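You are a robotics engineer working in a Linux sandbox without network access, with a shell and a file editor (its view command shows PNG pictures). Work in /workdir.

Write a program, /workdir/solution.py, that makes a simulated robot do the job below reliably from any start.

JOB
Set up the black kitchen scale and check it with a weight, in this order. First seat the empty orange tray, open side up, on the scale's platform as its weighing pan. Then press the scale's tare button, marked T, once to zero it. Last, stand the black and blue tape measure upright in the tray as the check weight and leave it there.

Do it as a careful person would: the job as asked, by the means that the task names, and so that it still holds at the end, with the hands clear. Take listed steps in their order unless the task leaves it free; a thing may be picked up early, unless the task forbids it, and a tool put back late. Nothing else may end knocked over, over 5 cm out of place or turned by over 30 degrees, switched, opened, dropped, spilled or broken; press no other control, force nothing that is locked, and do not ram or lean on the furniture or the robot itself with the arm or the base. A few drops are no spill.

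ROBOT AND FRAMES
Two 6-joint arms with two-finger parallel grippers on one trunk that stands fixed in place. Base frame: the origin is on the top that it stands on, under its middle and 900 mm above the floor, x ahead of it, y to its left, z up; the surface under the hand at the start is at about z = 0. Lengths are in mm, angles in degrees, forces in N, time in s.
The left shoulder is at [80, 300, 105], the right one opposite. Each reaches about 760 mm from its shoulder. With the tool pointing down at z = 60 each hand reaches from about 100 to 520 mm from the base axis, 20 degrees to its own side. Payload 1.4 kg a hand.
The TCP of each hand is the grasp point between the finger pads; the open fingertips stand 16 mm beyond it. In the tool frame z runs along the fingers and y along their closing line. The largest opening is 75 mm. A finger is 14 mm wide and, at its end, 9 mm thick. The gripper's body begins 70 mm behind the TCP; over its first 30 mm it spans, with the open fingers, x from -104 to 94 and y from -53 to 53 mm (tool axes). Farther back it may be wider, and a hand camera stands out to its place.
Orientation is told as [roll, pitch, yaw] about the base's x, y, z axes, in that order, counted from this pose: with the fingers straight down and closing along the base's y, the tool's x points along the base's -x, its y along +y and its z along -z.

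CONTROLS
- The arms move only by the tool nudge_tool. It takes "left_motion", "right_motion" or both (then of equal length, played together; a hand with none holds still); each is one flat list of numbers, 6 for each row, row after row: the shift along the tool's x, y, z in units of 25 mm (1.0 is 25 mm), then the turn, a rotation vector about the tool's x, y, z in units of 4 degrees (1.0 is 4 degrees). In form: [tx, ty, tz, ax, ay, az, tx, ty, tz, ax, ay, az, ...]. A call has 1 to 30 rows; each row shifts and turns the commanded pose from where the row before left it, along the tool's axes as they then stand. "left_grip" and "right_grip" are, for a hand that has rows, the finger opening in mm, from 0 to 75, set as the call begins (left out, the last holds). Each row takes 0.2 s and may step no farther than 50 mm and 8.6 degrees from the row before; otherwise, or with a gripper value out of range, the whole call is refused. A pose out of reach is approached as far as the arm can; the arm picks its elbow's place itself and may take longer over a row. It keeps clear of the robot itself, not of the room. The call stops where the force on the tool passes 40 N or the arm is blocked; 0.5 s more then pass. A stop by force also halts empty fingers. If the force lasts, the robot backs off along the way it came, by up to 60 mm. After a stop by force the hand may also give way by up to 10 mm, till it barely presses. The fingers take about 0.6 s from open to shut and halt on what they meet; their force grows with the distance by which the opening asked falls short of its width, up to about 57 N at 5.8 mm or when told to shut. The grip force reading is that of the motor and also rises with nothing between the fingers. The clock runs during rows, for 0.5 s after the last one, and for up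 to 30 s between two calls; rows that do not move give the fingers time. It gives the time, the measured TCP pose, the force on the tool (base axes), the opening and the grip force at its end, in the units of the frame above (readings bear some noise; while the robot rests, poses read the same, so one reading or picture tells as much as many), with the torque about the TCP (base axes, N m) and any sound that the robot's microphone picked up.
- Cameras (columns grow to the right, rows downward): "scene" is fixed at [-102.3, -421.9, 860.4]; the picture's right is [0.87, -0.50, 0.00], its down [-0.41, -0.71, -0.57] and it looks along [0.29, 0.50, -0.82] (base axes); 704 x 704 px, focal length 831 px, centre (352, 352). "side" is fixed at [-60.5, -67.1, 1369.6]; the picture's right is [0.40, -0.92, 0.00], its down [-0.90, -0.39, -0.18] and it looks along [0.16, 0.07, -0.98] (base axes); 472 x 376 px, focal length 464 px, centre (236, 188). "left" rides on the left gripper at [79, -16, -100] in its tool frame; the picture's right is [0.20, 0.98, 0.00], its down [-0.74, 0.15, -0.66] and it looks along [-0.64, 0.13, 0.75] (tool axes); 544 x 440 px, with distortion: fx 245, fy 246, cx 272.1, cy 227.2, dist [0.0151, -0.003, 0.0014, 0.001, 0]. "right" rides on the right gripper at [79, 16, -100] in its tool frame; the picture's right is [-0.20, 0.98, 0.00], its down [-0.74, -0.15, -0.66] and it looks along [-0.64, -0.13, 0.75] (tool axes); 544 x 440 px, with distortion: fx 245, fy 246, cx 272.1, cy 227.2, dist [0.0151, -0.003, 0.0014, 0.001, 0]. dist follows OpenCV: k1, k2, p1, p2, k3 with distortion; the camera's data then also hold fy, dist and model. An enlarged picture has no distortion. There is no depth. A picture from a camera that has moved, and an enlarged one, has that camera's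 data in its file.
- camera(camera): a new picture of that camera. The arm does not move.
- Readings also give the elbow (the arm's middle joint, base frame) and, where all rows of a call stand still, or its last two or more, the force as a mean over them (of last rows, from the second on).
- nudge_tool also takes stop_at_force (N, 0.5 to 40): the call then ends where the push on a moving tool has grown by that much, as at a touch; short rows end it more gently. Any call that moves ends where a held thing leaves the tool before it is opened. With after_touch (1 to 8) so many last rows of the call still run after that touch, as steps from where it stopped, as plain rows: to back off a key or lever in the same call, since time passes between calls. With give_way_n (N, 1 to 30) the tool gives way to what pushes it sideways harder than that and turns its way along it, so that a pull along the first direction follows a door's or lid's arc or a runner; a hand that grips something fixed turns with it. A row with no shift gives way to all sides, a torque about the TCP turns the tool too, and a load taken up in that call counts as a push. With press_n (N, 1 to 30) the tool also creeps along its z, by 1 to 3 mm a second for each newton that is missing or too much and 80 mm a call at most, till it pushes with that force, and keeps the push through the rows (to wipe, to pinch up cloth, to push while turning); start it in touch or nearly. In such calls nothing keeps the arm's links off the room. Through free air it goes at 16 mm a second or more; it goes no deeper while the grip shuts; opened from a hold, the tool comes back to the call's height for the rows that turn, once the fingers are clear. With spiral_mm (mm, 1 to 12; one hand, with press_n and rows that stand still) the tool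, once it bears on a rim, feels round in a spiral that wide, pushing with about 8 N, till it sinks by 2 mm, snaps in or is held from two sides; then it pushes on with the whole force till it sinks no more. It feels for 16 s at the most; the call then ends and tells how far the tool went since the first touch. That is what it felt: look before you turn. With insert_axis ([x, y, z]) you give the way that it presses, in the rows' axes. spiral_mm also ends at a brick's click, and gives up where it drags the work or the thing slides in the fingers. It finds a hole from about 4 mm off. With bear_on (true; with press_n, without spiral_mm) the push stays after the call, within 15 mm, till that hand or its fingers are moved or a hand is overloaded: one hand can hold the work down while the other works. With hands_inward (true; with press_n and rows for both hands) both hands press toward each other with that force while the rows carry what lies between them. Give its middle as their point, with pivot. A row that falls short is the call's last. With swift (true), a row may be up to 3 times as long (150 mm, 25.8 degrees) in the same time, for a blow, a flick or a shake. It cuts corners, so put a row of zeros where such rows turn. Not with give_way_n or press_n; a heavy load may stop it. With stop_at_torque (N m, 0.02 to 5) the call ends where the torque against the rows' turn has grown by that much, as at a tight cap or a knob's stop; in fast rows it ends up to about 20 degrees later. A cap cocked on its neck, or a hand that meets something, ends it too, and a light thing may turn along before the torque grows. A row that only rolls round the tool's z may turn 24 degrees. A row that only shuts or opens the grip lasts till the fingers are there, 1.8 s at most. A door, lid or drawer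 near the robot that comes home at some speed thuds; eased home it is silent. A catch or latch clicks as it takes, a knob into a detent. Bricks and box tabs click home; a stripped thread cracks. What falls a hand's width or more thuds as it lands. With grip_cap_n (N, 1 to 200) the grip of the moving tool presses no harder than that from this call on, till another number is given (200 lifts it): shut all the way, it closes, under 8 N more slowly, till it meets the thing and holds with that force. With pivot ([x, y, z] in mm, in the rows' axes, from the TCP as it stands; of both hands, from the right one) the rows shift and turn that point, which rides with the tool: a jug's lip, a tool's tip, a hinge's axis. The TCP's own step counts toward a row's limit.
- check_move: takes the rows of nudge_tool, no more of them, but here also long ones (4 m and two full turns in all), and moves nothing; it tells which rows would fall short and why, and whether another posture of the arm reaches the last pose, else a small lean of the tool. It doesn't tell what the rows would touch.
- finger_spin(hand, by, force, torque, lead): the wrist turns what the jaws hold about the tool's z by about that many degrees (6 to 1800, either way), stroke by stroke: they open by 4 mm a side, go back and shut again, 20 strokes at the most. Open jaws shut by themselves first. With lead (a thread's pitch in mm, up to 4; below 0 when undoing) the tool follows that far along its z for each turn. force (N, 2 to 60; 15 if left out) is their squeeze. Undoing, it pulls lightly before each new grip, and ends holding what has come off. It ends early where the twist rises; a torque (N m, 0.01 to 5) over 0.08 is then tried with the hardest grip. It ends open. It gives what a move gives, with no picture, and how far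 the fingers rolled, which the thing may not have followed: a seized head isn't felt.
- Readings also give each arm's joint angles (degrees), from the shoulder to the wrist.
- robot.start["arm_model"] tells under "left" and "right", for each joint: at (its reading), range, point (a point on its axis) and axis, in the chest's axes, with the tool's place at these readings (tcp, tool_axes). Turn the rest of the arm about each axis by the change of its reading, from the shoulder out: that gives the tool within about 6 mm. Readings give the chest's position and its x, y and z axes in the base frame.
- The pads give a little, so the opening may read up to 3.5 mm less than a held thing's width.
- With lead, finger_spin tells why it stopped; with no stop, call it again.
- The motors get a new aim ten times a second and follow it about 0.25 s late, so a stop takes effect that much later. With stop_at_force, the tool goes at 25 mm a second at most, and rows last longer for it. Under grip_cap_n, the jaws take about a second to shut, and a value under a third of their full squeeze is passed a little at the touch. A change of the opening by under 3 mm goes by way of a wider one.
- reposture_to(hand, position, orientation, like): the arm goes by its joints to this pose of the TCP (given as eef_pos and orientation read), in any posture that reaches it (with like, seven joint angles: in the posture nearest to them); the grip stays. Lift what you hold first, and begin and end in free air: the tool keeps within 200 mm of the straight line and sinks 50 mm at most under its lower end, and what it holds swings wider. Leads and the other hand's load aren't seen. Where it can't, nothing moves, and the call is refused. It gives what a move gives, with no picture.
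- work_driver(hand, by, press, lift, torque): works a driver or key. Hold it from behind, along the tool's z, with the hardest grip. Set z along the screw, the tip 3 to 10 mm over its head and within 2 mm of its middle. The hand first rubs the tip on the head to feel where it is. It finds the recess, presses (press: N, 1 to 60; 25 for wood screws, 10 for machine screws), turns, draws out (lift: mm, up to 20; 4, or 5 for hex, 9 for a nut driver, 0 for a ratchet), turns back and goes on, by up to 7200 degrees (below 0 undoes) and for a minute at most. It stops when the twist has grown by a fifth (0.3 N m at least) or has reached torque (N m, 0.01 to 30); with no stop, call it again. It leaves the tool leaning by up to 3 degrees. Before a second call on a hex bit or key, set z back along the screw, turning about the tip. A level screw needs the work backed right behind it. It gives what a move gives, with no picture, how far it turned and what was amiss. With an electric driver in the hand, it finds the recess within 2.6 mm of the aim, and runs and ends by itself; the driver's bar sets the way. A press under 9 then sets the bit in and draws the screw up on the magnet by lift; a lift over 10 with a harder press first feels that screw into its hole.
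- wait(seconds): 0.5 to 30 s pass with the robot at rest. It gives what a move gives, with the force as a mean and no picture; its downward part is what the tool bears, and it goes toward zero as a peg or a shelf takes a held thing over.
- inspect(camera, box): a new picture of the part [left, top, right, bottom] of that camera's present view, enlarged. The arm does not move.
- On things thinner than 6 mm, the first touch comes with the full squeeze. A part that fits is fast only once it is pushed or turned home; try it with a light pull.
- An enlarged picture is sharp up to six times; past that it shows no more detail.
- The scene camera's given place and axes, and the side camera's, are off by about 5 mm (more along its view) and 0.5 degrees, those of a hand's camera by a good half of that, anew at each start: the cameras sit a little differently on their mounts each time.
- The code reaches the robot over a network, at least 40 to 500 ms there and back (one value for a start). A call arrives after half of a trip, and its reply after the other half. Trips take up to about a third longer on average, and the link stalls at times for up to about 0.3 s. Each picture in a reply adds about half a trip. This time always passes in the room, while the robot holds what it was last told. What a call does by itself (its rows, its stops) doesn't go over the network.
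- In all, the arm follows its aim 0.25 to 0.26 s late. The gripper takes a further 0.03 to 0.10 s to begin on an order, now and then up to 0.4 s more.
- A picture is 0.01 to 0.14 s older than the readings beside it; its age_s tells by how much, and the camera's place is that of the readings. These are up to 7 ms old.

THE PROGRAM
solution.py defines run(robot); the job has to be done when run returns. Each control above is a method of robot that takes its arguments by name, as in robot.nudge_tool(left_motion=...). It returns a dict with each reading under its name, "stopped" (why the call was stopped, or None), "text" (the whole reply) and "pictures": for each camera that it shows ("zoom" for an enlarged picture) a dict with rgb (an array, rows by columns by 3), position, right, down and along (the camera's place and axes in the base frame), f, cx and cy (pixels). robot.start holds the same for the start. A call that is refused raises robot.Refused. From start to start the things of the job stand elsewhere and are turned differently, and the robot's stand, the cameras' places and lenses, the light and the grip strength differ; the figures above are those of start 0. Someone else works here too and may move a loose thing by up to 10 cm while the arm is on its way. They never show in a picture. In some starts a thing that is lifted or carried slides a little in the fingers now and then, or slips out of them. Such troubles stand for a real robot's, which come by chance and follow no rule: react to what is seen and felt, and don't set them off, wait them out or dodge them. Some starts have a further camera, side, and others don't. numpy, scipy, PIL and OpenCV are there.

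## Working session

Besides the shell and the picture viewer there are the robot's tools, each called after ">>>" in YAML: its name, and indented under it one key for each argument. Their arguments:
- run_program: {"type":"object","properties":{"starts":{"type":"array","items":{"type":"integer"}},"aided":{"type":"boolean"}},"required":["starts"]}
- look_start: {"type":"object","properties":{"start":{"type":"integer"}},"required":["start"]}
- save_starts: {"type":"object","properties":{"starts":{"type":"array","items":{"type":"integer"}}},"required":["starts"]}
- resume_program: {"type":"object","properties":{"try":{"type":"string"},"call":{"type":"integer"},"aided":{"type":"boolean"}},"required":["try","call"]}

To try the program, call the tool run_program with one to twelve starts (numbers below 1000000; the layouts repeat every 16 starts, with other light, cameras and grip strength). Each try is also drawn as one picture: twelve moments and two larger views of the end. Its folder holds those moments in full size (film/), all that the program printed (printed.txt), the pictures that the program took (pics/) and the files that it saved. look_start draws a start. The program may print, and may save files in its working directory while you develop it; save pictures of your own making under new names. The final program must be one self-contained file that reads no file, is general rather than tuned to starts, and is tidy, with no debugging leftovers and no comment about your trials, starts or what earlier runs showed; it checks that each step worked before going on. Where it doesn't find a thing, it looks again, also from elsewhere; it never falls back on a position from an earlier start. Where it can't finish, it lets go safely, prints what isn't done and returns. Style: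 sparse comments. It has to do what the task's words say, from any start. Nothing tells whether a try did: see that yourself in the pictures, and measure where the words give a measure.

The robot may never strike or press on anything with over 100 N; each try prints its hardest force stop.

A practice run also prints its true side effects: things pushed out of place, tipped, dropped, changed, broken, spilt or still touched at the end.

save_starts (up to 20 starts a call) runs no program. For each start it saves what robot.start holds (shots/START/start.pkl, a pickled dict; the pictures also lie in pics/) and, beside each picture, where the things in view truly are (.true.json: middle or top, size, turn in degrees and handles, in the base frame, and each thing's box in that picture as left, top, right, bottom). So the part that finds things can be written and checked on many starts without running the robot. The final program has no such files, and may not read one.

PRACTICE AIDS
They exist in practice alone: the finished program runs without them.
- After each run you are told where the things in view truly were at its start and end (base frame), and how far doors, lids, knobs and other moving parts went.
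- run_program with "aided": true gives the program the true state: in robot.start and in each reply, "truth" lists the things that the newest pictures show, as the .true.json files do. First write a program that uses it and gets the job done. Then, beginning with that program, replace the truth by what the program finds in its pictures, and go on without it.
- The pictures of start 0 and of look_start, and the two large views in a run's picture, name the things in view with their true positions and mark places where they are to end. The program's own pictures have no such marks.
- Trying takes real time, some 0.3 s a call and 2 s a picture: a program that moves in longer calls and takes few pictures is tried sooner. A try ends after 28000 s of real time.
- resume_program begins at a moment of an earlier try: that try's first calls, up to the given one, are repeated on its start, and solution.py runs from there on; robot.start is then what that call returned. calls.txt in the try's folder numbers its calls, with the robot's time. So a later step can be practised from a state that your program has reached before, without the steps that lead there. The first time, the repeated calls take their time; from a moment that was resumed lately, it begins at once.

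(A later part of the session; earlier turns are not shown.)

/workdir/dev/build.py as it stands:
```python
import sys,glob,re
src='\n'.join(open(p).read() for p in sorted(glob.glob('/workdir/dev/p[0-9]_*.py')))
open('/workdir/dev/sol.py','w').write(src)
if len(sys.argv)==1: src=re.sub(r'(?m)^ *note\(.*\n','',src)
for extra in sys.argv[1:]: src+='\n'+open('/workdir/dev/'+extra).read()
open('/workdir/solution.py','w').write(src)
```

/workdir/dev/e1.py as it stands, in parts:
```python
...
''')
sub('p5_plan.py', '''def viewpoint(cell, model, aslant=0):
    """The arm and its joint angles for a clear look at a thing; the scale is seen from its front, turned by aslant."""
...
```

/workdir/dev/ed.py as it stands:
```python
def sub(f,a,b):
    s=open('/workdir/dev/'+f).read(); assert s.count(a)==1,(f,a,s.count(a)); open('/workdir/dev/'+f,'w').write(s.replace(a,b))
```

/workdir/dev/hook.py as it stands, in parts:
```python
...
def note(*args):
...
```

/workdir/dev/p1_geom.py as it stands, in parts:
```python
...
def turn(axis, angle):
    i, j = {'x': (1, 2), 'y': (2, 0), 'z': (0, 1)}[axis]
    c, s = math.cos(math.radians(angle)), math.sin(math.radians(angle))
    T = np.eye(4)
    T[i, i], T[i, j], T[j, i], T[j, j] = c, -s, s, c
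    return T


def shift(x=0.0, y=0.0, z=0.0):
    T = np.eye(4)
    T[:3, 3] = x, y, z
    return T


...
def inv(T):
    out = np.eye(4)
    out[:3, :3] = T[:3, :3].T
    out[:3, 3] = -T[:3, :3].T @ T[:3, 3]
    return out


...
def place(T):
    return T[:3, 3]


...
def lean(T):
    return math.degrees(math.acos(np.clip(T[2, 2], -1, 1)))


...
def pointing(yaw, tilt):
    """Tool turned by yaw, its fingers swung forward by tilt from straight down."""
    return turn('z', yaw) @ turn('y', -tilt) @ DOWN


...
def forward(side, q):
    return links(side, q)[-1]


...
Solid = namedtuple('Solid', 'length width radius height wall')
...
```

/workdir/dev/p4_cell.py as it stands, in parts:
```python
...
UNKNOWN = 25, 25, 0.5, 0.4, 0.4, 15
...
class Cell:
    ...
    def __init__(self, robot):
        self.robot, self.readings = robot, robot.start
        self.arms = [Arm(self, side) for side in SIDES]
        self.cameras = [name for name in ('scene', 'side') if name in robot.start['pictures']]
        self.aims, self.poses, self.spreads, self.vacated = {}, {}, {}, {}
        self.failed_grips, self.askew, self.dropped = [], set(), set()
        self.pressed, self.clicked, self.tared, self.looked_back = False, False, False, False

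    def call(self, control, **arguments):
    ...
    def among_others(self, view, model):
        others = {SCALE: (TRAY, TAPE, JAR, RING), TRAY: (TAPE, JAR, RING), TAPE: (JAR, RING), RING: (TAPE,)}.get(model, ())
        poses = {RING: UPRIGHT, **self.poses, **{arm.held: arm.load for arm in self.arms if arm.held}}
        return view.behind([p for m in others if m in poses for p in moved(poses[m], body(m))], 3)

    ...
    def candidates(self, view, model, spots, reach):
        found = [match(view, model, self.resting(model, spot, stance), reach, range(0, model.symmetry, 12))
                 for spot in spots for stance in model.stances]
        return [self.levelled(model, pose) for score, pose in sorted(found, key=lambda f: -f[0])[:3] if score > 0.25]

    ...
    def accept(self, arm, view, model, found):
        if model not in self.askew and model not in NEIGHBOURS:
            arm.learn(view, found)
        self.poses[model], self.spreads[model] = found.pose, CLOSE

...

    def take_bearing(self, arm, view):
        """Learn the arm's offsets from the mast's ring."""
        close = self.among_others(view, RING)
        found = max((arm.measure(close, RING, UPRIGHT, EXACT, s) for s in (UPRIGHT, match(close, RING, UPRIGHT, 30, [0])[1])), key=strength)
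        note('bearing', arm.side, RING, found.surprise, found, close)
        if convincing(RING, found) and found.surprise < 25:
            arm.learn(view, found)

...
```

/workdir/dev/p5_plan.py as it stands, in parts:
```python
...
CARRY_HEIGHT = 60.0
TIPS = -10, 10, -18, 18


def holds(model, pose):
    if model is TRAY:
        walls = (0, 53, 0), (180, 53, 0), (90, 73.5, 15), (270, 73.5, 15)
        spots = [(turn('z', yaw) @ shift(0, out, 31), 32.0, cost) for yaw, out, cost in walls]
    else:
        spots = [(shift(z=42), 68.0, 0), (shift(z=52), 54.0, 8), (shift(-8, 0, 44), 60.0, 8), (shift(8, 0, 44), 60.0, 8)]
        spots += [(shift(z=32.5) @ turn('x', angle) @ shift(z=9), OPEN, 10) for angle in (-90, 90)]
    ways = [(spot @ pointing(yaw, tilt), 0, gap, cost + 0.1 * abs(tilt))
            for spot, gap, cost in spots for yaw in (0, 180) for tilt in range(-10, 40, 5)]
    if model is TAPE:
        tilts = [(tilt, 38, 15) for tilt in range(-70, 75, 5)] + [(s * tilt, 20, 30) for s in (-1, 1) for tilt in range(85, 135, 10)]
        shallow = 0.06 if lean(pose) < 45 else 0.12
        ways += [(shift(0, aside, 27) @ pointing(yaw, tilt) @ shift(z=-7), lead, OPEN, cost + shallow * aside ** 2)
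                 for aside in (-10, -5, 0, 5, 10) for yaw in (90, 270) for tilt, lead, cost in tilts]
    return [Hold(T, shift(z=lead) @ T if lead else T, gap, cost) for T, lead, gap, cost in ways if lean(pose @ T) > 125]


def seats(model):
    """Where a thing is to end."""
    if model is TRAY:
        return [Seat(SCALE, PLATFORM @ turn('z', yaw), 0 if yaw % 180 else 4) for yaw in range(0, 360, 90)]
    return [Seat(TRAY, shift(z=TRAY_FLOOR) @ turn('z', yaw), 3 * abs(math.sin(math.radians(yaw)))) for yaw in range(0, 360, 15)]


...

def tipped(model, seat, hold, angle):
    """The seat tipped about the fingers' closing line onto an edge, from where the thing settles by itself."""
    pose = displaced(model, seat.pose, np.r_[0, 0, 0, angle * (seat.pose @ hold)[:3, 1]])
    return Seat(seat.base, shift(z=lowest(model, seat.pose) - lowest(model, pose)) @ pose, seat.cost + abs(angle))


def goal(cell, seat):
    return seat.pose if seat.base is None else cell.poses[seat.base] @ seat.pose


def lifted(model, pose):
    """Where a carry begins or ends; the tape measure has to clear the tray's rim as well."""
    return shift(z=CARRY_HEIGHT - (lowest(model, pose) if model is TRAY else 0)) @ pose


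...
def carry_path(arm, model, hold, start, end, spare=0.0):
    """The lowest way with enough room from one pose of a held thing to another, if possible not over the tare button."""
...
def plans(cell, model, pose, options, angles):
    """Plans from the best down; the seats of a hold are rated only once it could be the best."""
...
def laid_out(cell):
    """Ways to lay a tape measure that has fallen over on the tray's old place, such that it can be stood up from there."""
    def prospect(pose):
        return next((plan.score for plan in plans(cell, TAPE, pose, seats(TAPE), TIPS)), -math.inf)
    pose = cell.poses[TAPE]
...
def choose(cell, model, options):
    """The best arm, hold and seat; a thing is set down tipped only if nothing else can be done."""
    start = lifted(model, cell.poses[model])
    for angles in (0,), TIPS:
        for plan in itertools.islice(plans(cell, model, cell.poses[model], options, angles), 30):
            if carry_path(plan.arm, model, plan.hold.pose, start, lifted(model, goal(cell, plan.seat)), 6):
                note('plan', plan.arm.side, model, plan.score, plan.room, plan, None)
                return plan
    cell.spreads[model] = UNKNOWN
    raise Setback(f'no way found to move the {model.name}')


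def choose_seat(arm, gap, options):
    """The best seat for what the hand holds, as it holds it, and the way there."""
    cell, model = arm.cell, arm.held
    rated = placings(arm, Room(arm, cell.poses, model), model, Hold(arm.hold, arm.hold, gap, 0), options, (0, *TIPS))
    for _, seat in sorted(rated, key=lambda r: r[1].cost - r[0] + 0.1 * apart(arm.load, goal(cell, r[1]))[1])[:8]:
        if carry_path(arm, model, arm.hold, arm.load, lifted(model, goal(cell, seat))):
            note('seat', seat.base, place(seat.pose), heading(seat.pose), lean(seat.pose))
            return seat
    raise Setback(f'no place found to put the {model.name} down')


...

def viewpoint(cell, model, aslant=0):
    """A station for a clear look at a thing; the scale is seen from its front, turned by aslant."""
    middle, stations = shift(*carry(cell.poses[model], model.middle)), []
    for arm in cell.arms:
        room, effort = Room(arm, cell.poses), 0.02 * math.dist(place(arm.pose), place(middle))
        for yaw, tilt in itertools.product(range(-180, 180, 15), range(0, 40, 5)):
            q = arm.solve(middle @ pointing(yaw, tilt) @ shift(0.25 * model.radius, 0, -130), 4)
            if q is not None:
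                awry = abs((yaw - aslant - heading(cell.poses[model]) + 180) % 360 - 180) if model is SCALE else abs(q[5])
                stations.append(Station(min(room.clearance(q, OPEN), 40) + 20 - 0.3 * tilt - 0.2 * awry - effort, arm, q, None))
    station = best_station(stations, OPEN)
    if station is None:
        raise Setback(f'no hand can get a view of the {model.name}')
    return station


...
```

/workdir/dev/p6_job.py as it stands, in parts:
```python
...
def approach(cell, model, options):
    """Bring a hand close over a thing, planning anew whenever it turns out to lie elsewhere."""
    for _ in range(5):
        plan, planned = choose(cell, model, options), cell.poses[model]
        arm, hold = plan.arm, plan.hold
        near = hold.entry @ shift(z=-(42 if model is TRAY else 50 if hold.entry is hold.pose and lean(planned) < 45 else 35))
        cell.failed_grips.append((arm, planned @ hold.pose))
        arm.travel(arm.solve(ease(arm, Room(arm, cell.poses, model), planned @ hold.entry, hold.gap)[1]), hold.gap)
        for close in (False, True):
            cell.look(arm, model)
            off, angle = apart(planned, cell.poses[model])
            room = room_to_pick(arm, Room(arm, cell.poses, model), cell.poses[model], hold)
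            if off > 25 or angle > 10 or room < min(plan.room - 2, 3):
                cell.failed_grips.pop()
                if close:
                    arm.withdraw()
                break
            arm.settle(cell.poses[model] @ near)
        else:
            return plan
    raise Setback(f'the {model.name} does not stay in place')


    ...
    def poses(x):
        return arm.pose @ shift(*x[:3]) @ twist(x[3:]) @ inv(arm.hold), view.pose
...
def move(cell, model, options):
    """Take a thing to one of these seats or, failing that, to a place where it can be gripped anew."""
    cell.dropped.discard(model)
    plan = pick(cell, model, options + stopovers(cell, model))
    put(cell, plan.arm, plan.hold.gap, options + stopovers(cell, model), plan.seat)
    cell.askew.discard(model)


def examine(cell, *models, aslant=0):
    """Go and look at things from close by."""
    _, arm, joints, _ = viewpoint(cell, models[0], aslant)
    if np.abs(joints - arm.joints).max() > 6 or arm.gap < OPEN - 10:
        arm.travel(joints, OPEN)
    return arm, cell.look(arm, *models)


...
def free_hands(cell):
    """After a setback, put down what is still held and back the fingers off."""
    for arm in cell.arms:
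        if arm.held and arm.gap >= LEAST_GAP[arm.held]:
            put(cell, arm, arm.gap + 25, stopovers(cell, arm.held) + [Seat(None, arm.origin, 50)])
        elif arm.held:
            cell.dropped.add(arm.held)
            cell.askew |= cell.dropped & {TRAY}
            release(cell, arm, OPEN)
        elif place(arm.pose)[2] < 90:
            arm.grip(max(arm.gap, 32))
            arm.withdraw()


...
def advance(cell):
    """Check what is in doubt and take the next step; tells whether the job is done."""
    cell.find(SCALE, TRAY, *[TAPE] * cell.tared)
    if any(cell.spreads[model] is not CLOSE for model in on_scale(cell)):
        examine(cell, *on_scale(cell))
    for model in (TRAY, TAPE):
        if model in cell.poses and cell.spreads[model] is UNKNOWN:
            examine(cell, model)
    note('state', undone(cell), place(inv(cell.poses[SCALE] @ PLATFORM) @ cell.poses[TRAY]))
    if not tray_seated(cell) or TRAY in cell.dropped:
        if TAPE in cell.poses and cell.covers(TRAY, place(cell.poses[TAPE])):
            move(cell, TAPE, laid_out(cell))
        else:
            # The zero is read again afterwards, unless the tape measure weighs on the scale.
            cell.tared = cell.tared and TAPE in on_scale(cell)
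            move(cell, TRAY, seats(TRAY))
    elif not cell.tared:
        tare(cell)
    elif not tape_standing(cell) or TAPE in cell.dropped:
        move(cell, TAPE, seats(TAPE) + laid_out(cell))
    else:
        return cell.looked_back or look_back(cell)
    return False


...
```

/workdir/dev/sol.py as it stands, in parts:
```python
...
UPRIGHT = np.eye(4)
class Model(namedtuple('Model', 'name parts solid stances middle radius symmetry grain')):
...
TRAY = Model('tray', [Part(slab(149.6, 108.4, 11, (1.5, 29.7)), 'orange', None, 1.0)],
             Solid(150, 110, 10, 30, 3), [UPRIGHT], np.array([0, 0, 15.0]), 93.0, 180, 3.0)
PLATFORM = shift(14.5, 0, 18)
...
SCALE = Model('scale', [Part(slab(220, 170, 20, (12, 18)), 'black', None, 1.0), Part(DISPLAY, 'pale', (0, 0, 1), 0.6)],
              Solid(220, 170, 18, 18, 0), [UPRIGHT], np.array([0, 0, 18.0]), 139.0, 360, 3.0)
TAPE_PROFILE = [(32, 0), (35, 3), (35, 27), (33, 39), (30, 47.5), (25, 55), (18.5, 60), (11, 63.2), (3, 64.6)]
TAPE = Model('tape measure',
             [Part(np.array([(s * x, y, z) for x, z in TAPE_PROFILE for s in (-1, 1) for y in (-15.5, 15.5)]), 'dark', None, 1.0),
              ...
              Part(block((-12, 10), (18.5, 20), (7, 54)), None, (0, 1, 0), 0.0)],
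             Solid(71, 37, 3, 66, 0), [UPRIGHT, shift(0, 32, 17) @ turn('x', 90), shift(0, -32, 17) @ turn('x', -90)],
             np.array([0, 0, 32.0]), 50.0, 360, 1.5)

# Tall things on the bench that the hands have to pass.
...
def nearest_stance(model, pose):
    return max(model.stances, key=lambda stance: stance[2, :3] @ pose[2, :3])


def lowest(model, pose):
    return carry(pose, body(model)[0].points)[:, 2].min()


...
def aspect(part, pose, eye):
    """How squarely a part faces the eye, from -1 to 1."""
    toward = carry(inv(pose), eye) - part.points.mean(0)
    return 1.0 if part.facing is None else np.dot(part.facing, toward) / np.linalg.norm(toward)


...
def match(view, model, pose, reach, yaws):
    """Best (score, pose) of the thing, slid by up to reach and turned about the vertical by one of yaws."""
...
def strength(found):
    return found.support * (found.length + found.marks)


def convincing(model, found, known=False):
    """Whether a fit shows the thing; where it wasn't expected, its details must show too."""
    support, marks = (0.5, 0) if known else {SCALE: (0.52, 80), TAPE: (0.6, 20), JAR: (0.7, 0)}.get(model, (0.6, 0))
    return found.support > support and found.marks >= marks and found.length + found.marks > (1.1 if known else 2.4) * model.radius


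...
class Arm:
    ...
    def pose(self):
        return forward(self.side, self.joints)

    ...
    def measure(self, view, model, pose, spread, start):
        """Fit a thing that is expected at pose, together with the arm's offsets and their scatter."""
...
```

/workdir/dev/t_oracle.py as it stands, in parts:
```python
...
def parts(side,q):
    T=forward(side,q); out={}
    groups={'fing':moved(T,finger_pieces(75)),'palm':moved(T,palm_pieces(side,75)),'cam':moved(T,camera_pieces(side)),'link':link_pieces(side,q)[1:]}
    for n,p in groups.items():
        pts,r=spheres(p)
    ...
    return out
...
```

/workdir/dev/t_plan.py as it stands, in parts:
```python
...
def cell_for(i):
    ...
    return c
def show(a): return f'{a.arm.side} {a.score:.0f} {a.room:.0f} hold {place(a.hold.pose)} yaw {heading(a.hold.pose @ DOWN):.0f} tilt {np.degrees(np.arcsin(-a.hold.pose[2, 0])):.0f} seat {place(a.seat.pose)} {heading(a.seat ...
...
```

```bash
cd /workdir/dev; mkdir -p old/v044pre; cp p[1-6]_*.py old/v044pre/
cat ed.py; cat > e.py <<'E'
from ed import sub
sub('p1_geom.py', """TAPE = Model('tape measure',""", """ON_SIDE = [shift(0, 32, 17) @ turn('x', 90), shift(0, -32, 17) @ turn('x', -90)]
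ON_EDGE = [shift(z=33.8) @ turn('y', angle) @ shift(z=-32) for angle in (-101, 101)]
TAPE = Model('tape measure',""")
sub('p1_geom.py', """             Solid(71, 37, 3, 66, 0), [UPRIGHT, shift(0, 32, 17) @ turn('x', 90), shift(0, -32, 17) @ turn('x', -90)],
             np.array([0, 0, 32.0]), 50.0, 360, 1.5)
""", """             Solid(71, 37, 3, 66, 0), [UPRIGHT, *ON_SIDE, *ON_EDGE], np.array([0, 0, 32.0]), 50.0, 360, 1.5)
TAPE_FACE = TAPE.parts[2]
""")
sub('p1_geom.py', """def lowest(model, pose):""", """def on_edge(pose):
    return abs(pose[2, 0]) > 0.7


def on_side(pose):
    return abs(pose[2, 1]) > 0.7


def lowest(model, pose):""")
sub('p4_cell.py', """for spot in spots for stance in model.stances]""", """for spot in spots for stance in model.stances if not on_edge(stance)]""")
sub('p4_cell.py', """        self.pressed, self.clicked, self.tared, self.looked_back = False, False, False, False
""", """        self.pressed = self.clicked = self.tared = self.tumbled = self.looked_back = False
""")
sub('p4_cell.py', """    def take_bearing(self, arm, view):""", """    def check_stance(self, arm, view):
        \"\"\"Tell from a view of its face whether the tape measure rests on its base or on its edge; from above both look alike.\"\"\"
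        close, flat = self.among_others(view, TAPE), self.poses[TAPE] @ inv(nearest_stance(TAPE, self.poses[TAPE]))
        starts = [match(close, TAPE, flat @ turn('z', yaw) @ stance, 15, (-6, 0, 6))[1] for stance in (UPRIGHT, *ON_EDGE) for yaw in (0, 180)]
        fits = [arm.measure(close, TAPE, start, UNKNOWN, start) for start in starts]
        for f in fits:
            note('stance', arm.side, TAPE, strength(f), f, close)
        found = max(fits, key=lambda f: strength(f) / (1.15 if on_edge(f.pose) else 1))
        if convincing(TAPE, found):
            self.accept(arm, view, TAPE, found)
        self.tumbled = on_edge(self.poses[TAPE])

    def take_bearing(self, arm, view):""")
sub('p5_plan.py', """TIPS = -10, 10, -18, 18
""", "")
sub('p5_plan.py', """    ways = [(spot @ pointing(yaw, tilt), 0, gap, cost + 0.1 * abs(tilt))
            for spot, gap, cost in spots for yaw in (0, 180) for tilt in range(-10, 40, 5)]
    if model is TAPE:
""", """    ways = [(spot @ pointing(yaw, tilt), 0, gap, cost + 0.1 * abs(tilt))
            for spot, gap, cost in spots for yaw in (0, 180) for tilt in range(-10, 40, 5)]
    if model is TAPE and on_edge(pose):
        ways = [(shift(z=32) @ turn('y', math.copysign(roll, pose[2, 0])) @ pointing(yaw, 0) @ shift(z=-out), 0, 68.0, out - 10)
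                for roll in range(50, 125, 5) for yaw in (0, 180) for out in (10, 16)]
    elif model is TAPE:
""")
sub('p5_plan.py', "shallow = 0.06 if lean(pose) < 45 else 0.12", "shallow = 0.12 if on_side(pose) else 0.06")
sub('p5_plan.py', """def tipped(model, seat, hold, angle):""", """def tips(pose):
    \"\"\"How far a thing taken up from this pose may lean as it is set down; the tape measure's base is longer than it is wide.\"\"\"
    return (-18, 18, -26, 26, -33, 33) if on_edge(pose) else (-10, 10, -18, 18)


def tipped(model, seat, hold, angle):""")
sub('p5_plan.py', "plans(cell, TAPE, pose, seats(TAPE), TIPS)", "plans(cell, TAPE, pose, seats(TAPE), tips(pose))")
sub('p5_plan.py', "for angles in (0,), TIPS:", "for angles in (0,), tips(start):")
sub('p5_plan.py', "options, (0, *TIPS))", "options, (0, *tips(arm.origin)))")
sub('p5_plan.py', """def viewpoint(cell, model, aslant=0):
    \"\"\"A station for a clear look at a thing; the scale is seen from its front, turned by aslant.\"\"\"
""", """def viewpoint(cell, model, aslant=0, face=None):
    \"\"\"A station for a clear look at a thing or at one face of it; the scale is seen from its front, turned by aslant.\"\"\"
""")
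sub('p5_plan.py', """if model is SCALE else abs(q[5])
""", """if model is SCALE else abs(q[5])
                if face:
                    awry = 600 * max(0.7 - abs(aspect(face, cell.poses[model], place(forward(arm.side, q) @ shift(79, 0, -100)))), 0)
""")
sub('p6_job.py', "50 if hold.entry is hold.pose and lean(planned) < 45 else 35", "50 if hold.entry is hold.pose and not on_side(planned) else 35")
sub('p6_job.py', """def examine(cell, *models, aslant=0):
    \"\"\"Go and look at things from close by.\"\"\"
    _, arm, joints, _ = viewpoint(cell, models[0], aslant)
""", """def examine(cell, *models, **how):
    \"\"\"Go and look at things from close by.\"\"\"
    _, arm, joints, _ = viewpoint(cell, models[0], **how)
""")
sub('p6_job.py', """            cell.askew |= cell.dropped & {TRAY}
""", """            cell.askew |= cell.dropped & {TRAY}
            cell.tumbled |= arm.held is TAPE
""")
sub('p6_job.py', """        move(cell, TAPE, seats(TAPE) + laid_out(cell))
    else:
""", """        move(cell, TAPE, seats(TAPE) + laid_out(cell))
    elif cell.tumbled:
        cell.check_stance(*examine(cell, TAPE, face=TAPE_FACE))
    else:
""")
E
python3 e.py; python3 build.py hook.py; grep -n "TIPS" p*.py
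cat > t_edge2.py <<'E'
from t_plan import *
for i in map(int,sys.argv[1:]):
  for yaw in range(0,360,45):
    c=cell_for(i); c.vacated[TRAY]=c.poses[TRAY]; c.vacated[TAPE]=c.poses[TAPE]; c.poses[TRAY]=c.poses[SCALE]@PLATFORM@turn('z',-90)
    c.poses[TAPE]=c.poses[TRAY]@shift(z=3)@turn('z',yaw+90); t0=time.time()
    try:
        _,a,q,_=viewpoint(c,TAPE,face=TAPE_FACE); T=forward(a.side,q)
        line=f'{i} {yaw} view {a.side} asp {aspect(TAPE_FACE,c.poses[TAPE],place(T@shift(79,0,-100))):.2f}'
    except Setback: line=f'{i} {yaw} NO VIEW'
    c.poses[TAPE]=c.poses[TAPE]@ON_EDGE[0]
    p=next(plans(c,TAPE,c.poses[TAPE],seats(TAPE),tips(c.poses[TAPE])),None)
    line+=' | direct '+(show(p) if p else 'none')
    lo=laid_out(c); line+=f' | laid {len(lo)} {[round(s.cost) for s in lo]}'
    print(line,f'{time.time()-t0:.0f}s',flush=True)
E
timeout 550 python3 t_edge2.py 0 > ../tmp/e0.txt & timeout 550 python3 t_edge2.py 7 > ../tmp/e7.txt; wait; cat ../tmp/e0.txt ../tmp/e7.txt
```

```text
def sub(f,a,b):
    s=open('/workdir/dev/'+f).read(); assert s.count(a)==1,(f,a,s.count(a)); open('/workdir/dev/'+f,'w').write(s.replace(a,b))
p5_plan.py:12:TIPS = -10, 10, -18, 18
p5_plan.py:131:        return next((plan.score for plan in plans(cell, TAPE, pose, seats(TAPE), TIPS)), -math.inf)
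p5_plan.py:145:    for angles in (0,), TIPS:
p5_plan.py:157:    rated = placings(arm, Room(arm, cell.poses, model), model, Hold(arm.hold, arm.hold, gap, 0), options, (0, *TIPS))Traceback (most recent call last):
  File "/workdir/dev/e.py", line 2, in <module>
    sub('p1_geom.py', """TAPE = Model('tape measure',""", """ON_SIDE = [shift(0, 32, 17) @ turn('x', 90), shift(0, -32, 17) @ turn('x', -90)]
    ~~~^^^^^^^^^^^^^^^^^^^^^^^^^^^^^^^^^^^^^^^^^^^^^^^^^^^^^^^^^^^^^^^^^^^^^^^^^^^^^^^^^^^^^^^^^^^^^^^^^^^^^^^^^^^^^^^^^^^^^^^^^^^^^^^^^^^^^^
    ON_EDGE = [shift(z=33.8) @ turn('y', angle) @ shift(z=-32) for angle in (-101, 101)]
    ^^^^^^^^^^^^^^^^^^^^^^^^^^^^^^^^^^^^^^^^^^^^^^^^^^^^^^^^^^^^^^^^^^^^^^^^^^^^^^^^^^^^
    TAPE = Model('tape measure',""")
    ^^^^^^^^^^^^^^^^^^^^^^^^^^^^^^^^
  File "/workdir/dev/ed.py", line 2, in sub
    s=open('/workdir/dev/'+f).read(); assert s.count(a)==1,(f,a,s.count(a)); open('/workdir/dev/'+f,'w').write(s.replace(a,b))
                                             ^^^^^^^^^^^^^
AssertionError: ('p1_geom.py', "TAPE = Model('tape measure',", 0)
Traceback (most recent call last):
  File "/workdir/dev/t_edge2.py", line 7, in <module>
    _,a,q,_=viewpoint(c,TAPE,face=TAPE_FACE); T=forward(a.side,q)
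                                  ^^^^^^^^^
NameError: name 'TAPE_FACE' is not defined
Traceback (most recent call last):
  File "/workdir/dev/t_edge2.py", line 7, in <module>
    _,a,q,_=viewpoint(c,TAPE,face=TAPE_FACE); T=forward(a.side,q)
                                  ^^^^^^^^^
NameError: name 'TAPE_FACE' is not defined
```

```bash
cd /workdir/dev; grep -n "TAPE = Model\|def lowest" p*.py; sed -i "s/sub('p1_geom.py'/sub('p2_vision.py'/" e.py; python3 e.py && python3 build.py hook.py; grep -n "TIPS" p*.py
timeout 550 python3 t_edge2.py 0 > ../tmp/e0.txt & timeout 550 python3 t_edge2.py 7 > ../tmp/e7.txt; wait; cat ../tmp/e0.txt ../tmp/e7.txt
```

```text
p2_vision.py:25:TAPE = Model('tape measure',
p2_vision.py:70:def lowest(model, pose):
0 0 view left asp -0.73 | direct left 5 23 hold [ 8.2  0.  37.7] yaw 0 tilt -55 seat [-9.9  0.  12.9] 180 18 | laid 12 [-26, -33, -31, -28, -26, -28, -28, -17, -18, -13, -12, -20] 122s
0 45 view left asp -0.70 | direct none | laid 12 [-29, -33, -31, -28, -26, -28, -28, -17, -18, -14, -18, -20] 97s
0 90 view left asp -0.70 | direct none | laid 12 [-29, -33, -31, -28, -26, -28, -28, -17, -18, -14, -18, -20] 105s
0 135 view left asp -0.71 | direct none | laid 12 [-26, -33, -31, -28, -26, -28, -28, -17, -16, -12, -11, -17] 106s
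0 180 view left asp 0.72 | direct none | laid 11 [-26, -33, -31, -28, -26, -28, -28, -17, -6, 10, 8] 103s
7 0 view right asp -0.78 | direct right 5 23 hold [ 8.2  0.  37.7] yaw 0 tilt -55 seat [-9.9  0.  12.9] 180 18 | laid 10 [-28, -33, -31, -28, -28, -28, -3, 4, 3, -18] 107s
7 45 view right asp -0.70 | direct right 3 16 hold [ 8.2  0.  37.7] yaw 0 tilt -55 seat [-9.9  0.  12.9] 180 18 | laid 10 [-28, -33, -31, -28, -28, -28, -3, 3, 3, -19] 78s
7 90 view right asp -0.70 | direct none | laid 10 [-28, -33, -31, -28, -28, -28, -4, 3, 2, -19] 76s
7 135 view right asp -0.73 | direct none | laid 10 [-28, -33, -31, -28, -28, -28, -3, 4, 3, -19] 81s
7 180 view right asp 0.72 | direct none | laid 10 [-28, -33, -31, -28, -28, -28, -3, 4, 3, -18] 82s
7 225 view right asp 0.69 | direct none | laid 10 [-28, -33, -31, -28, -28, -28, -3, 4, 3, -18] 83s
```

```bash
cd /workdir/dev; cat > e.py <<'E'
from ed import sub
sub('p5_plan.py', """ @ pointing(yaw, 0) @ shift(z=-out), 0, 68.0, out - 10)
                for roll in range(50, 125, 5) for yaw in (0, 180) for out in (10, 16)]""", """ @ pointing(yaw, 0) @ shift(z=-11), 0, 68.0, 0)
                for roll in (50, 55, 60, 70, 90) for yaw in (0, 180)]""")
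E
python3 e.py
cat > exp13.py <<'E'
import os
_EXP = {}
_choose, _release = choose, release
def choose(cell, model, options):
    n = int(os.getcwd().split('start')[-1])
    if model is TAPE and not _EXP.get('done'):
        want = 1 if n % 3 else -1
        for opts in ([s for s in options if s.base], options):
            for plan in itertools.islice((p for p in plans(cell, model, cell.poses[model], opts, (-60, 60)) if p.seat.pose[2, 0] * want > 0), 10):
                if carry_path(plan.arm, model, plan.hold.pose, lifted(model, cell.poses[model]), lifted(model, goal(cell, plan.seat)), 6):
                    note('EXP plan', plan.arm.side, model, plan.score, plan.room, plan, None)
                    return plan
    return _choose(cell, model, options)
def release(cell, arm, gap):
    model = arm.held
    _release(cell, arm, gap)
    if model is TAPE and not _EXP.get('done'):
        _EXP['done'] = cell.tumbled = True
        cell.poses[TAPE] = cell.poses[TAPE] @ inv(nearest_stance(TAPE, cell.poses[TAPE]))
        note('DROP', place(cell.poses[TAPE]))
E
python3 build.py hook.py exp13.py
```

```text
(no output)
```

>>> run_program:
  starts: [480,481,482,487]
  aided: true

```text
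start 480: the program ran to its end; ended at 560 s after 172 calls; force stops 0; side effects: none; picture: runs/044_start480/film.png
truly, at the start (base frame, mm): printed tray middle [219.0, 134.0, 15.0], turned 7.0 degrees; kitchen scale pan top [498.0, 70.0, 18.0], turned -90.0 degrees; kitchen scale tare button middle [394.0, 15.0, 19.0], slid to -0.0 (shut 0.0, open 2.0); tape measure middle [60.0, -126.0, 33.0], turned 47.0 degrees; dryer heat dial middle [432.0, 300.0, 57.0], turned to 0.0 degrees (shut 0.0, open 180.0); failed print middle [370.0, 303.0, 9.0], turned -90.0 degrees; printed knob middle [350.0, -175.0, 13.0], turned 132.0 degrees; printed block middle [450.0, -250.0, 18.0], turned -90.0 degrees; printed cup middle [450.0, -150.0, 38.0], turned -90.0 degrees; scorched coaster middle [350.0, 215.0, 3.0], turned -82.0 degrees; dryer start button middle [435.0, 430.0, 53.0], slid to -0.0 (shut 0.0, open 2.0); printed cube middle [270.0, -185.0, 10.0], turned 95.0 degrees; glass cleaner bottle middle [480.0, -370.0, 112.0], turned 110.0 degrees; sponge middle [510.0, 198.0, 16.0]; spool dryer middle [559.0, 360.0, 46.0], turned -90.0 degrees; glue stick cap middle [230.0, 230.0, 79.0], turned -90.0 degrees
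truly, at the end (base frame, mm): printed tray middle [500.0, 73.0, 33.0], turned -90.0 degrees; kitchen scale pan top [498.0, 70.0, 18.0], turned -90.0 degrees; kitchen scale tare button middle [394.0, 15.0, 19.0], slid to -0.0 (shut 0.0, open 2.0); tape measure middle [507.0, 72.0, 55.0], turned 165.0 degrees; pair of laser goggles middle [299.0, 414.0, 25.0], turned -86.0 degrees; plywood coaster middle [225.0, 530.0, 3.0], turned -87.0 degrees; clip lever middle [201.0, 287.0, 10.0], turned to -0.0 degrees (shut 0.0, open 35.0); binder clip middle [201.0, 284.0, 5.0], turned 10.0 degrees; glue stick cap middle [230.0, 230.0, 79.0], turned -90.0 degrees; engraver mains cord middle [322.0, 611.0, 21.0]; cleaning cloth middle [298.0, -322.0, 1.0]; engraver power switch middle [237.0, 705.0, 52.0], turned to -12.0 degrees (shut -12.0, open 12.0); clip lever middle [387.0, 499.0, 10.0], turned to -0.0 degrees (shut 0.0, open 35.0); binder clip middle [384.0, 497.0, 5.0], turned -60.0 degrees; glue stick middle [230.0, 230.0, 39.0], turned -90.0 degrees; dryer start button middle [435.0, 430.0, 53.0], slid to -0.0 (shut 0.0, open 2.0)
truly, parts that move: kitchen scale tare button slides from 0 (shut) to 2 (open) mm: -0 at the start, -0 to -0 on the way, -0 at the end; dryer heat dial turns from 0 (shut) to 180 (open) degrees: 0 at the start, 0 to 0 on the way, 0 at the end; dryer start button slides from 0 (shut) to 2 (open) mm: -0 at the start, -0 to -0 on the way, -0 at the end; glass cleaner bottle trigger turns from 0 (shut) to 20 (open) degrees: -0 at the start, -0 to -0 on the way, -0 at the end; clip lever turns from 0 (shut) to 35 (open) degrees: -0 at the start, -0 to -0 on the way, -0 at the end; engraver power switch turns from -12 (shut) to 12 (open) degrees: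 -12 at the start, -12 to -12 on the way, -12 at the end; clip lever turns from 0 (shut) to 35 (open) degrees: -0 at the start, -0 to -0 on the way, -0 at the end; clip lever turns from 0 (shut) to 35 (open) degrees: -0 at the start, -0 to -0 on the way, -0 at the end
Setback: the right hand fell short.
Setback: the fingers did not get round the tape measure.
Setback: the right hand fell short.
Setback: the fingers did not get round the tape measure.
Setback: the fingers did not get round the tape measure.
Setback: the tape measure slipped out of the fingers.
Done.

start 481: the program ran to its end; ended at 332 s after 102 calls; force stops 0; side effects: none; picture: runs/044_start481/film.png
truly, at the start (base frame, mm): printed tray middle [240.0, 59.0, 15.0], turned 0.0 degrees; kitchen scale pan top [498.0, 20.0, 18.0], turned -90.0 degrees; kitchen scale tare button middle [394.0, -35.0, 19.0], slid to -0.0 (shut 0.0, open 2.0); tape measure middle [82.0, -82.0, 33.0], turned -35.0 degrees; dryer heat dial middle [432.0, 250.0, 57.0], turned to 0.0 degrees (shut 0.0, open 180.0); dryer start button middle [435.0, 380.0, 53.0], slid to -0.0 (shut 0.0, open 2.0); printed block middle [450.0, -300.0, 18.0], turned -90.0 degrees; failed print middle [370.0, 253.0, 9.0], turned -90.0 degrees; printed knob middle [350.0, -225.0, 13.0], turned 132.0 degrees; printed cup middle [450.0, -200.0, 38.0], turned -90.0 degrees; glass cleaner bottle middle [480.0, -420.0, 112.0], turned 110.0 degrees; spool dryer middle [559.0, 310.0, 46.0], turned -90.0 degrees; cleaning cloth middle [298.0, -372.0, 1.0]; glass cleaner bottle trigger middle [490.0, -449.0, 180.0], turned to -0.0 degrees (shut 0.0, open 20.0); printed cube middle [270.0, -235.0, 10.0], turned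 95.0 degrees; pair of laser goggles middle [299.0, 364.0, 25.0], turned -86.0 degrees
truly, at the end (base frame, mm): printed tray middle [503.0, 23.0, 33.0], turned -90.0 degrees; kitchen scale pan top [498.0, 20.0, 18.0], turned -90.0 degrees; kitchen scale tare button middle [394.0, -35.0, 19.0], slid to -0.0 (shut 0.0, open 2.0); tape measure middle [499.0, 22.0, 55.0], turned -165.0 degrees; plywood coaster middle [225.0, 480.0, 3.0], turned -87.0 degrees; pair of laser goggles middle [299.0, 364.0, 25.0], turned -86.0 degrees; engraver mains cord middle [322.0, 561.0, 21.0]; cleaning cloth middle [298.0, -372.0, 1.0]; clip lever middle [387.0, 449.0, 10.0], turned to -0.0 degrees (shut 0.0, open 35.0); binder clip middle [384.0, 447.0, 5.0], turned -60.0 degrees; clip lever middle [201.0, 237.0, 10.0], turned to -0.0 degrees (shut 0.0, open 35.0); binder clip middle [201.0, 234.0, 5.0], turned 10.0 degrees; dryer start button middle [435.0, 380.0, 53.0], slid to -0.0 (shut 0.0, open 2.0); glue stick cap middle [230.0, 180.0, 79.0], turned -90.0 degrees; glass cleaner bottle trigger middle [490.0, -449.0, 180.0], turned to -0.0 degrees (shut 0.0, open 20.0); printed cube middle [210.0, -235.0, 10.0], turned 58.0 degrees
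truly, parts that move: kitchen scale tare button slides from 0 (shut) to 2 (open) mm: -0 at the start, -0 to -0 on the way, -0 at the end; dryer heat dial turns from 0 (shut) to 180 (open) degrees: 0 at the start, 0 to 0 on the way, 0 at the end; dryer start button slides from 0 (shut) to 2 (open) mm: -0 at the start, -0 to -0 on the way, -0 at the end; glass cleaner bottle trigger turns from 0 (shut) to 20 (open) degrees: -0 at the start, -0 to -0 on the way, -0 at the end; clip lever turns from 0 (shut) to 35 (open) degrees: -0 at the start, -0 to -0 on the way, -0 at the end; clip lever turns from 0 (shut) to 35 (open) degrees: -0 at the start, -0 to -0 on the way, -0 at the end; dryer lid turns from 0 (shut) to 100 (open) degrees: -0 at the start, -0 to -0 on the way, -0 at the end; clip lever turns from 0 (shut) to 35 (open) degrees: -0 at the start, -0 to -0 on the way, -0 at the end
Setback: the tape measure slipped out of the fingers.
Done.

start 482: the program ran to its end; ended at 441 s after 165 calls; force stops 0; side effects: none; picture: runs/044_start482/film.png
truly, at the start (base frame, mm): printed tray middle [240.0, 59.0, 15.0], turned 0.0 degrees; kitchen scale pan top [498.0, 20.0, 18.0], turned -90.0 degrees; kitchen scale tare button middle [394.0, -35.0, 19.0], slid to -0.0 (shut 0.0, open 2.0); tape measure middle [102.0, 60.0, 33.0], turned 151.0 degrees; dryer heat dial middle [432.0, 250.0, 57.0], turned to 0.0 degrees (shut 0.0, open 180.0); dryer start button middle [435.0, 380.0, 53.0], slid to -0.0 (shut 0.0, open 2.0); printed block middle [450.0, -300.0, 18.0], turned -90.0 degrees; failed print middle [370.0, 253.0, 9.0], turned -90.0 degrees; printed knob middle [350.0, -225.0, 13.0], turned 132.0 degrees; glass cleaner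 bottle middle [480.0, -420.0, 112.0], turned 110.0 degrees; printed cup middle [450.0, -200.0, 38.0], turned -90.0 degrees; spool dryer middle [559.0, 310.0, 46.0], turned -90.0 degrees; cleaning cloth middle [298.0, -372.0, 1.0]; pair of laser goggles middle [299.0, 364.0, 25.0], turned -86.0 degrees; glass cleaner bottle trigger middle [490.0, -449.0, 180.0], turned to -0.0 degrees (shut 0.0, open 20.0); scorched coaster middle [350.0, 165.0, 3.0], turned -82.0 degrees
truly, at the end (base frame, mm): printed tray middle [496.0, 26.0, 33.0], turned -89.0 degrees; kitchen scale pan top [498.0, 20.0, 18.0], turned -90.0 degrees; kitchen scale tare button middle [394.0, -35.0, 19.0], slid to -0.0 (shut 0.0, open 2.0); tape measure middle [500.0, 23.0, 55.0], turned 122.0 degrees; plywood coaster middle [225.0, 480.0, 3.0], turned -87.0 degrees; pair of laser goggles middle [299.0, 364.0, 25.0], turned -86.0 degrees; engraver mains cord middle [322.0, 561.0, 21.0]; cleaning cloth middle [298.0, -372.0, 1.0]; clip lever middle [387.0, 449.0, 10.0], turned to -0.0 degrees (shut 0.0, open 35.0); clip lever middle [201.0, 237.0, 10.0], turned to -0.0 degrees (shut 0.0, open 35.0); dryer start button middle [435.0, 380.0, 53.0], slid to -0.0 (shut 0.0, open 2.0); printed cube middle [210.0, -235.0, 10.0], turned 58.0 degrees; glue stick cap middle [230.0, 180.0, 79.0], turned -90.0 degrees; glass cleaner bottle trigger middle [490.0, -449.0, 180.0], turned to -0.0 degrees (shut 0.0, open 20.0); printed cube middle [270.0, -235.0, 10.0], turned 95.0 degrees; glue stick middle [230.0, 180.0, 39.0], turned -90.0 degrees
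truly, parts that move: kitchen scale tare button slides from 0 (shut) to 2 (open) mm: -0 at the start, -0 to -0 on the way, -0 at the end; dryer heat dial turns from 0 (shut) to 180 (open) degrees: 0 at the start, 0 to 0 on the way, 0 at the end; dryer start button slides from 0 (shut) to 2 (open) mm: -0 at the start, -0 to -0 on the way, -0 at the end; glass cleaner bottle trigger turns from 0 (shut) to 20 (open) degrees: -0 at the start, -0 to -0 on the way, -0 at the end; engraver power switch turns from -12 (shut) to 12 (open) degrees: -12 at the start, -12 to -12 on the way, -12 at the end; clip lever turns from 0 (shut) to 35 (open) degrees: -0 at the start, -0 to -0 on the way, -0 at the end; clip lever turns from 0 (shut) to 35 (open) degrees: -0 at the start, -0 to -0 on the way, -0 at the end; dryer lid turns from 0 (shut) to 100 (open) degrees: -0 at the start, -0 to -0 on the way, -0 at the end
Setback: the tape measure slipped out of the fingers.
Done.

start 487: the program ran to its end; ended at 355 s after 161 calls; force stops 0; side effects: tape measure tipped; picture: runs/044_start487/film.png
truly, at the start (base frame, mm): printed tray middle [212.0, -369.0, 15.0], turned -177.0 degrees; kitchen scale pan top [498.0, -430.0, 18.0], turned -90.0 degrees; kitchen scale tare button middle [394.0, -485.0, 19.0], slid to -0.0 (shut 0.0, open 2.0); tape measure middle [-10.0, -550.0, 33.0], turned 166.0 degrees; engraver start button middle [238.0, 270.0, 53.0], slid to -0.0 (shut 0.0, open 2.0); printed bracket middle [220.0, -545.0, 20.0], turned -16.0 degrees; laser head middle [441.0, 265.0, 147.0], slid to -0.0 (shut 0.0, open 310.0); engraver power switch middle [237.0, 205.0, 52.0], turned to -12.0 degrees (shut -12.0, open 12.0); printed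 gear middle [220.0, -475.0, 4.0], turned -90.0 degrees; sanding block middle [240.0, -620.0, 15.0], turned -10.0 degrees; printed cube middle [210.0, -685.0, 10.0], turned 58.0 degrees; printed gear middle [295.0, -490.0, 4.0], turned -53.0 degrees; printed bracket middle [325.0, -565.0, 20.0], turned 21.0 degrees; engraver gantry middle [452.0, 436.0, 117.0], slid to -0.0 (shut -80.0, open 110.0); printed cube middle [270.0, -685.0, 10.0], turned 95.0 degrees; engraver mains cord middle [322.0, 111.0, 21.0]
truly, at the end (base frame, mm): printed tray middle [485.0, -422.0, 33.0], turned 90.0 degrees; kitchen scale pan top [498.0, -430.0, 18.0], turned -90.0 degrees; kitchen scale tare button middle [394.0, -485.0, 19.0], slid to -0.0 (shut 0.0, open 2.0); tape measure middle [188.0, -359.0, 34.0], turned -150.0 degrees; printed gear middle [220.0, -475.0, 4.0], turned -90.0 degrees; printed bracket middle [220.0, -545.0, 20.0], turned -16.0 degrees; glue stick cap middle [230.0, -270.0, 79.0], turned -90.0 degrees; printed gear middle [295.0, -490.0, 4.0], turned -53.0 degrees; engraver start button middle [238.0, 270.0, 53.0], slid to -0.0 (shut 0.0, open 2.0); sanding block middle [240.0, -620.0, 15.0], turned -10.0 degrees; printed bracket middle [325.0, -565.0, 20.0], turned 21.0 degrees; glue stick middle [230.0, -270.0, 39.0], turned -90.0 degrees; engraver gantry middle [452.0, 436.0, 117.0], slid to -0.0 (shut -80.0, open 110.0); printed cube middle [210.0, -685.0, 10.0], turned 58.0 degrees; engraver power switch middle [237.0, 205.0, 52.0], turned to -12.0 degrees (shut -12.0, open 12.0); printed cube middle [270.0, -685.0, 10.0], turned 95.0 degrees
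truly, parts that move: kitchen scale tare button slides from 0 (shut) to 2 (open) mm: -0 at the start, -0 to -0 on the way, -0 at the end; engraver start button slides from 0 (shut) to 2 (open) mm: -0 at the start, -0 to -0 on the way, -0 at the end; laser head slides from 0 (shut) to 310 (open) mm: -0 at the start, -0 to -0 on the way, -0 at the end; engraver power switch turns from -12 (shut) to 12 (open) degrees: -12 at the start, -12 to -12 on the way, -12 at the end; engraver gantry slides from -80 (shut) to 110 (open) mm: -0 at the start, -0 to -0 on the way, -0 at the end; dryer heat dial turns from 0 (shut) to 180 (open) degrees: 0 at the start, 0 to 0 on the way, 0 at the end; clip lever turns from 0 (shut) to 35 (open) degrees: -0 at the start, -0 to -0 on the way, -0 at the end; dryer lid turns from 0 (shut) to 100 (open) degrees: -0 at the start, -0 to -0 on the way, -0 at the end
Setback: the right hand fell short.
Setback: the right hand fell short.
Setback: the right hand fell short.
Setback: the right hand fell short.
Setback: the right hand fell short.
Setback: the right hand fell short.
Setback: the right hand fell short.
Setback: the right hand fell short.
Setback: the right hand fell short.
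Not done: the tape measure does not stand in the tray.
```

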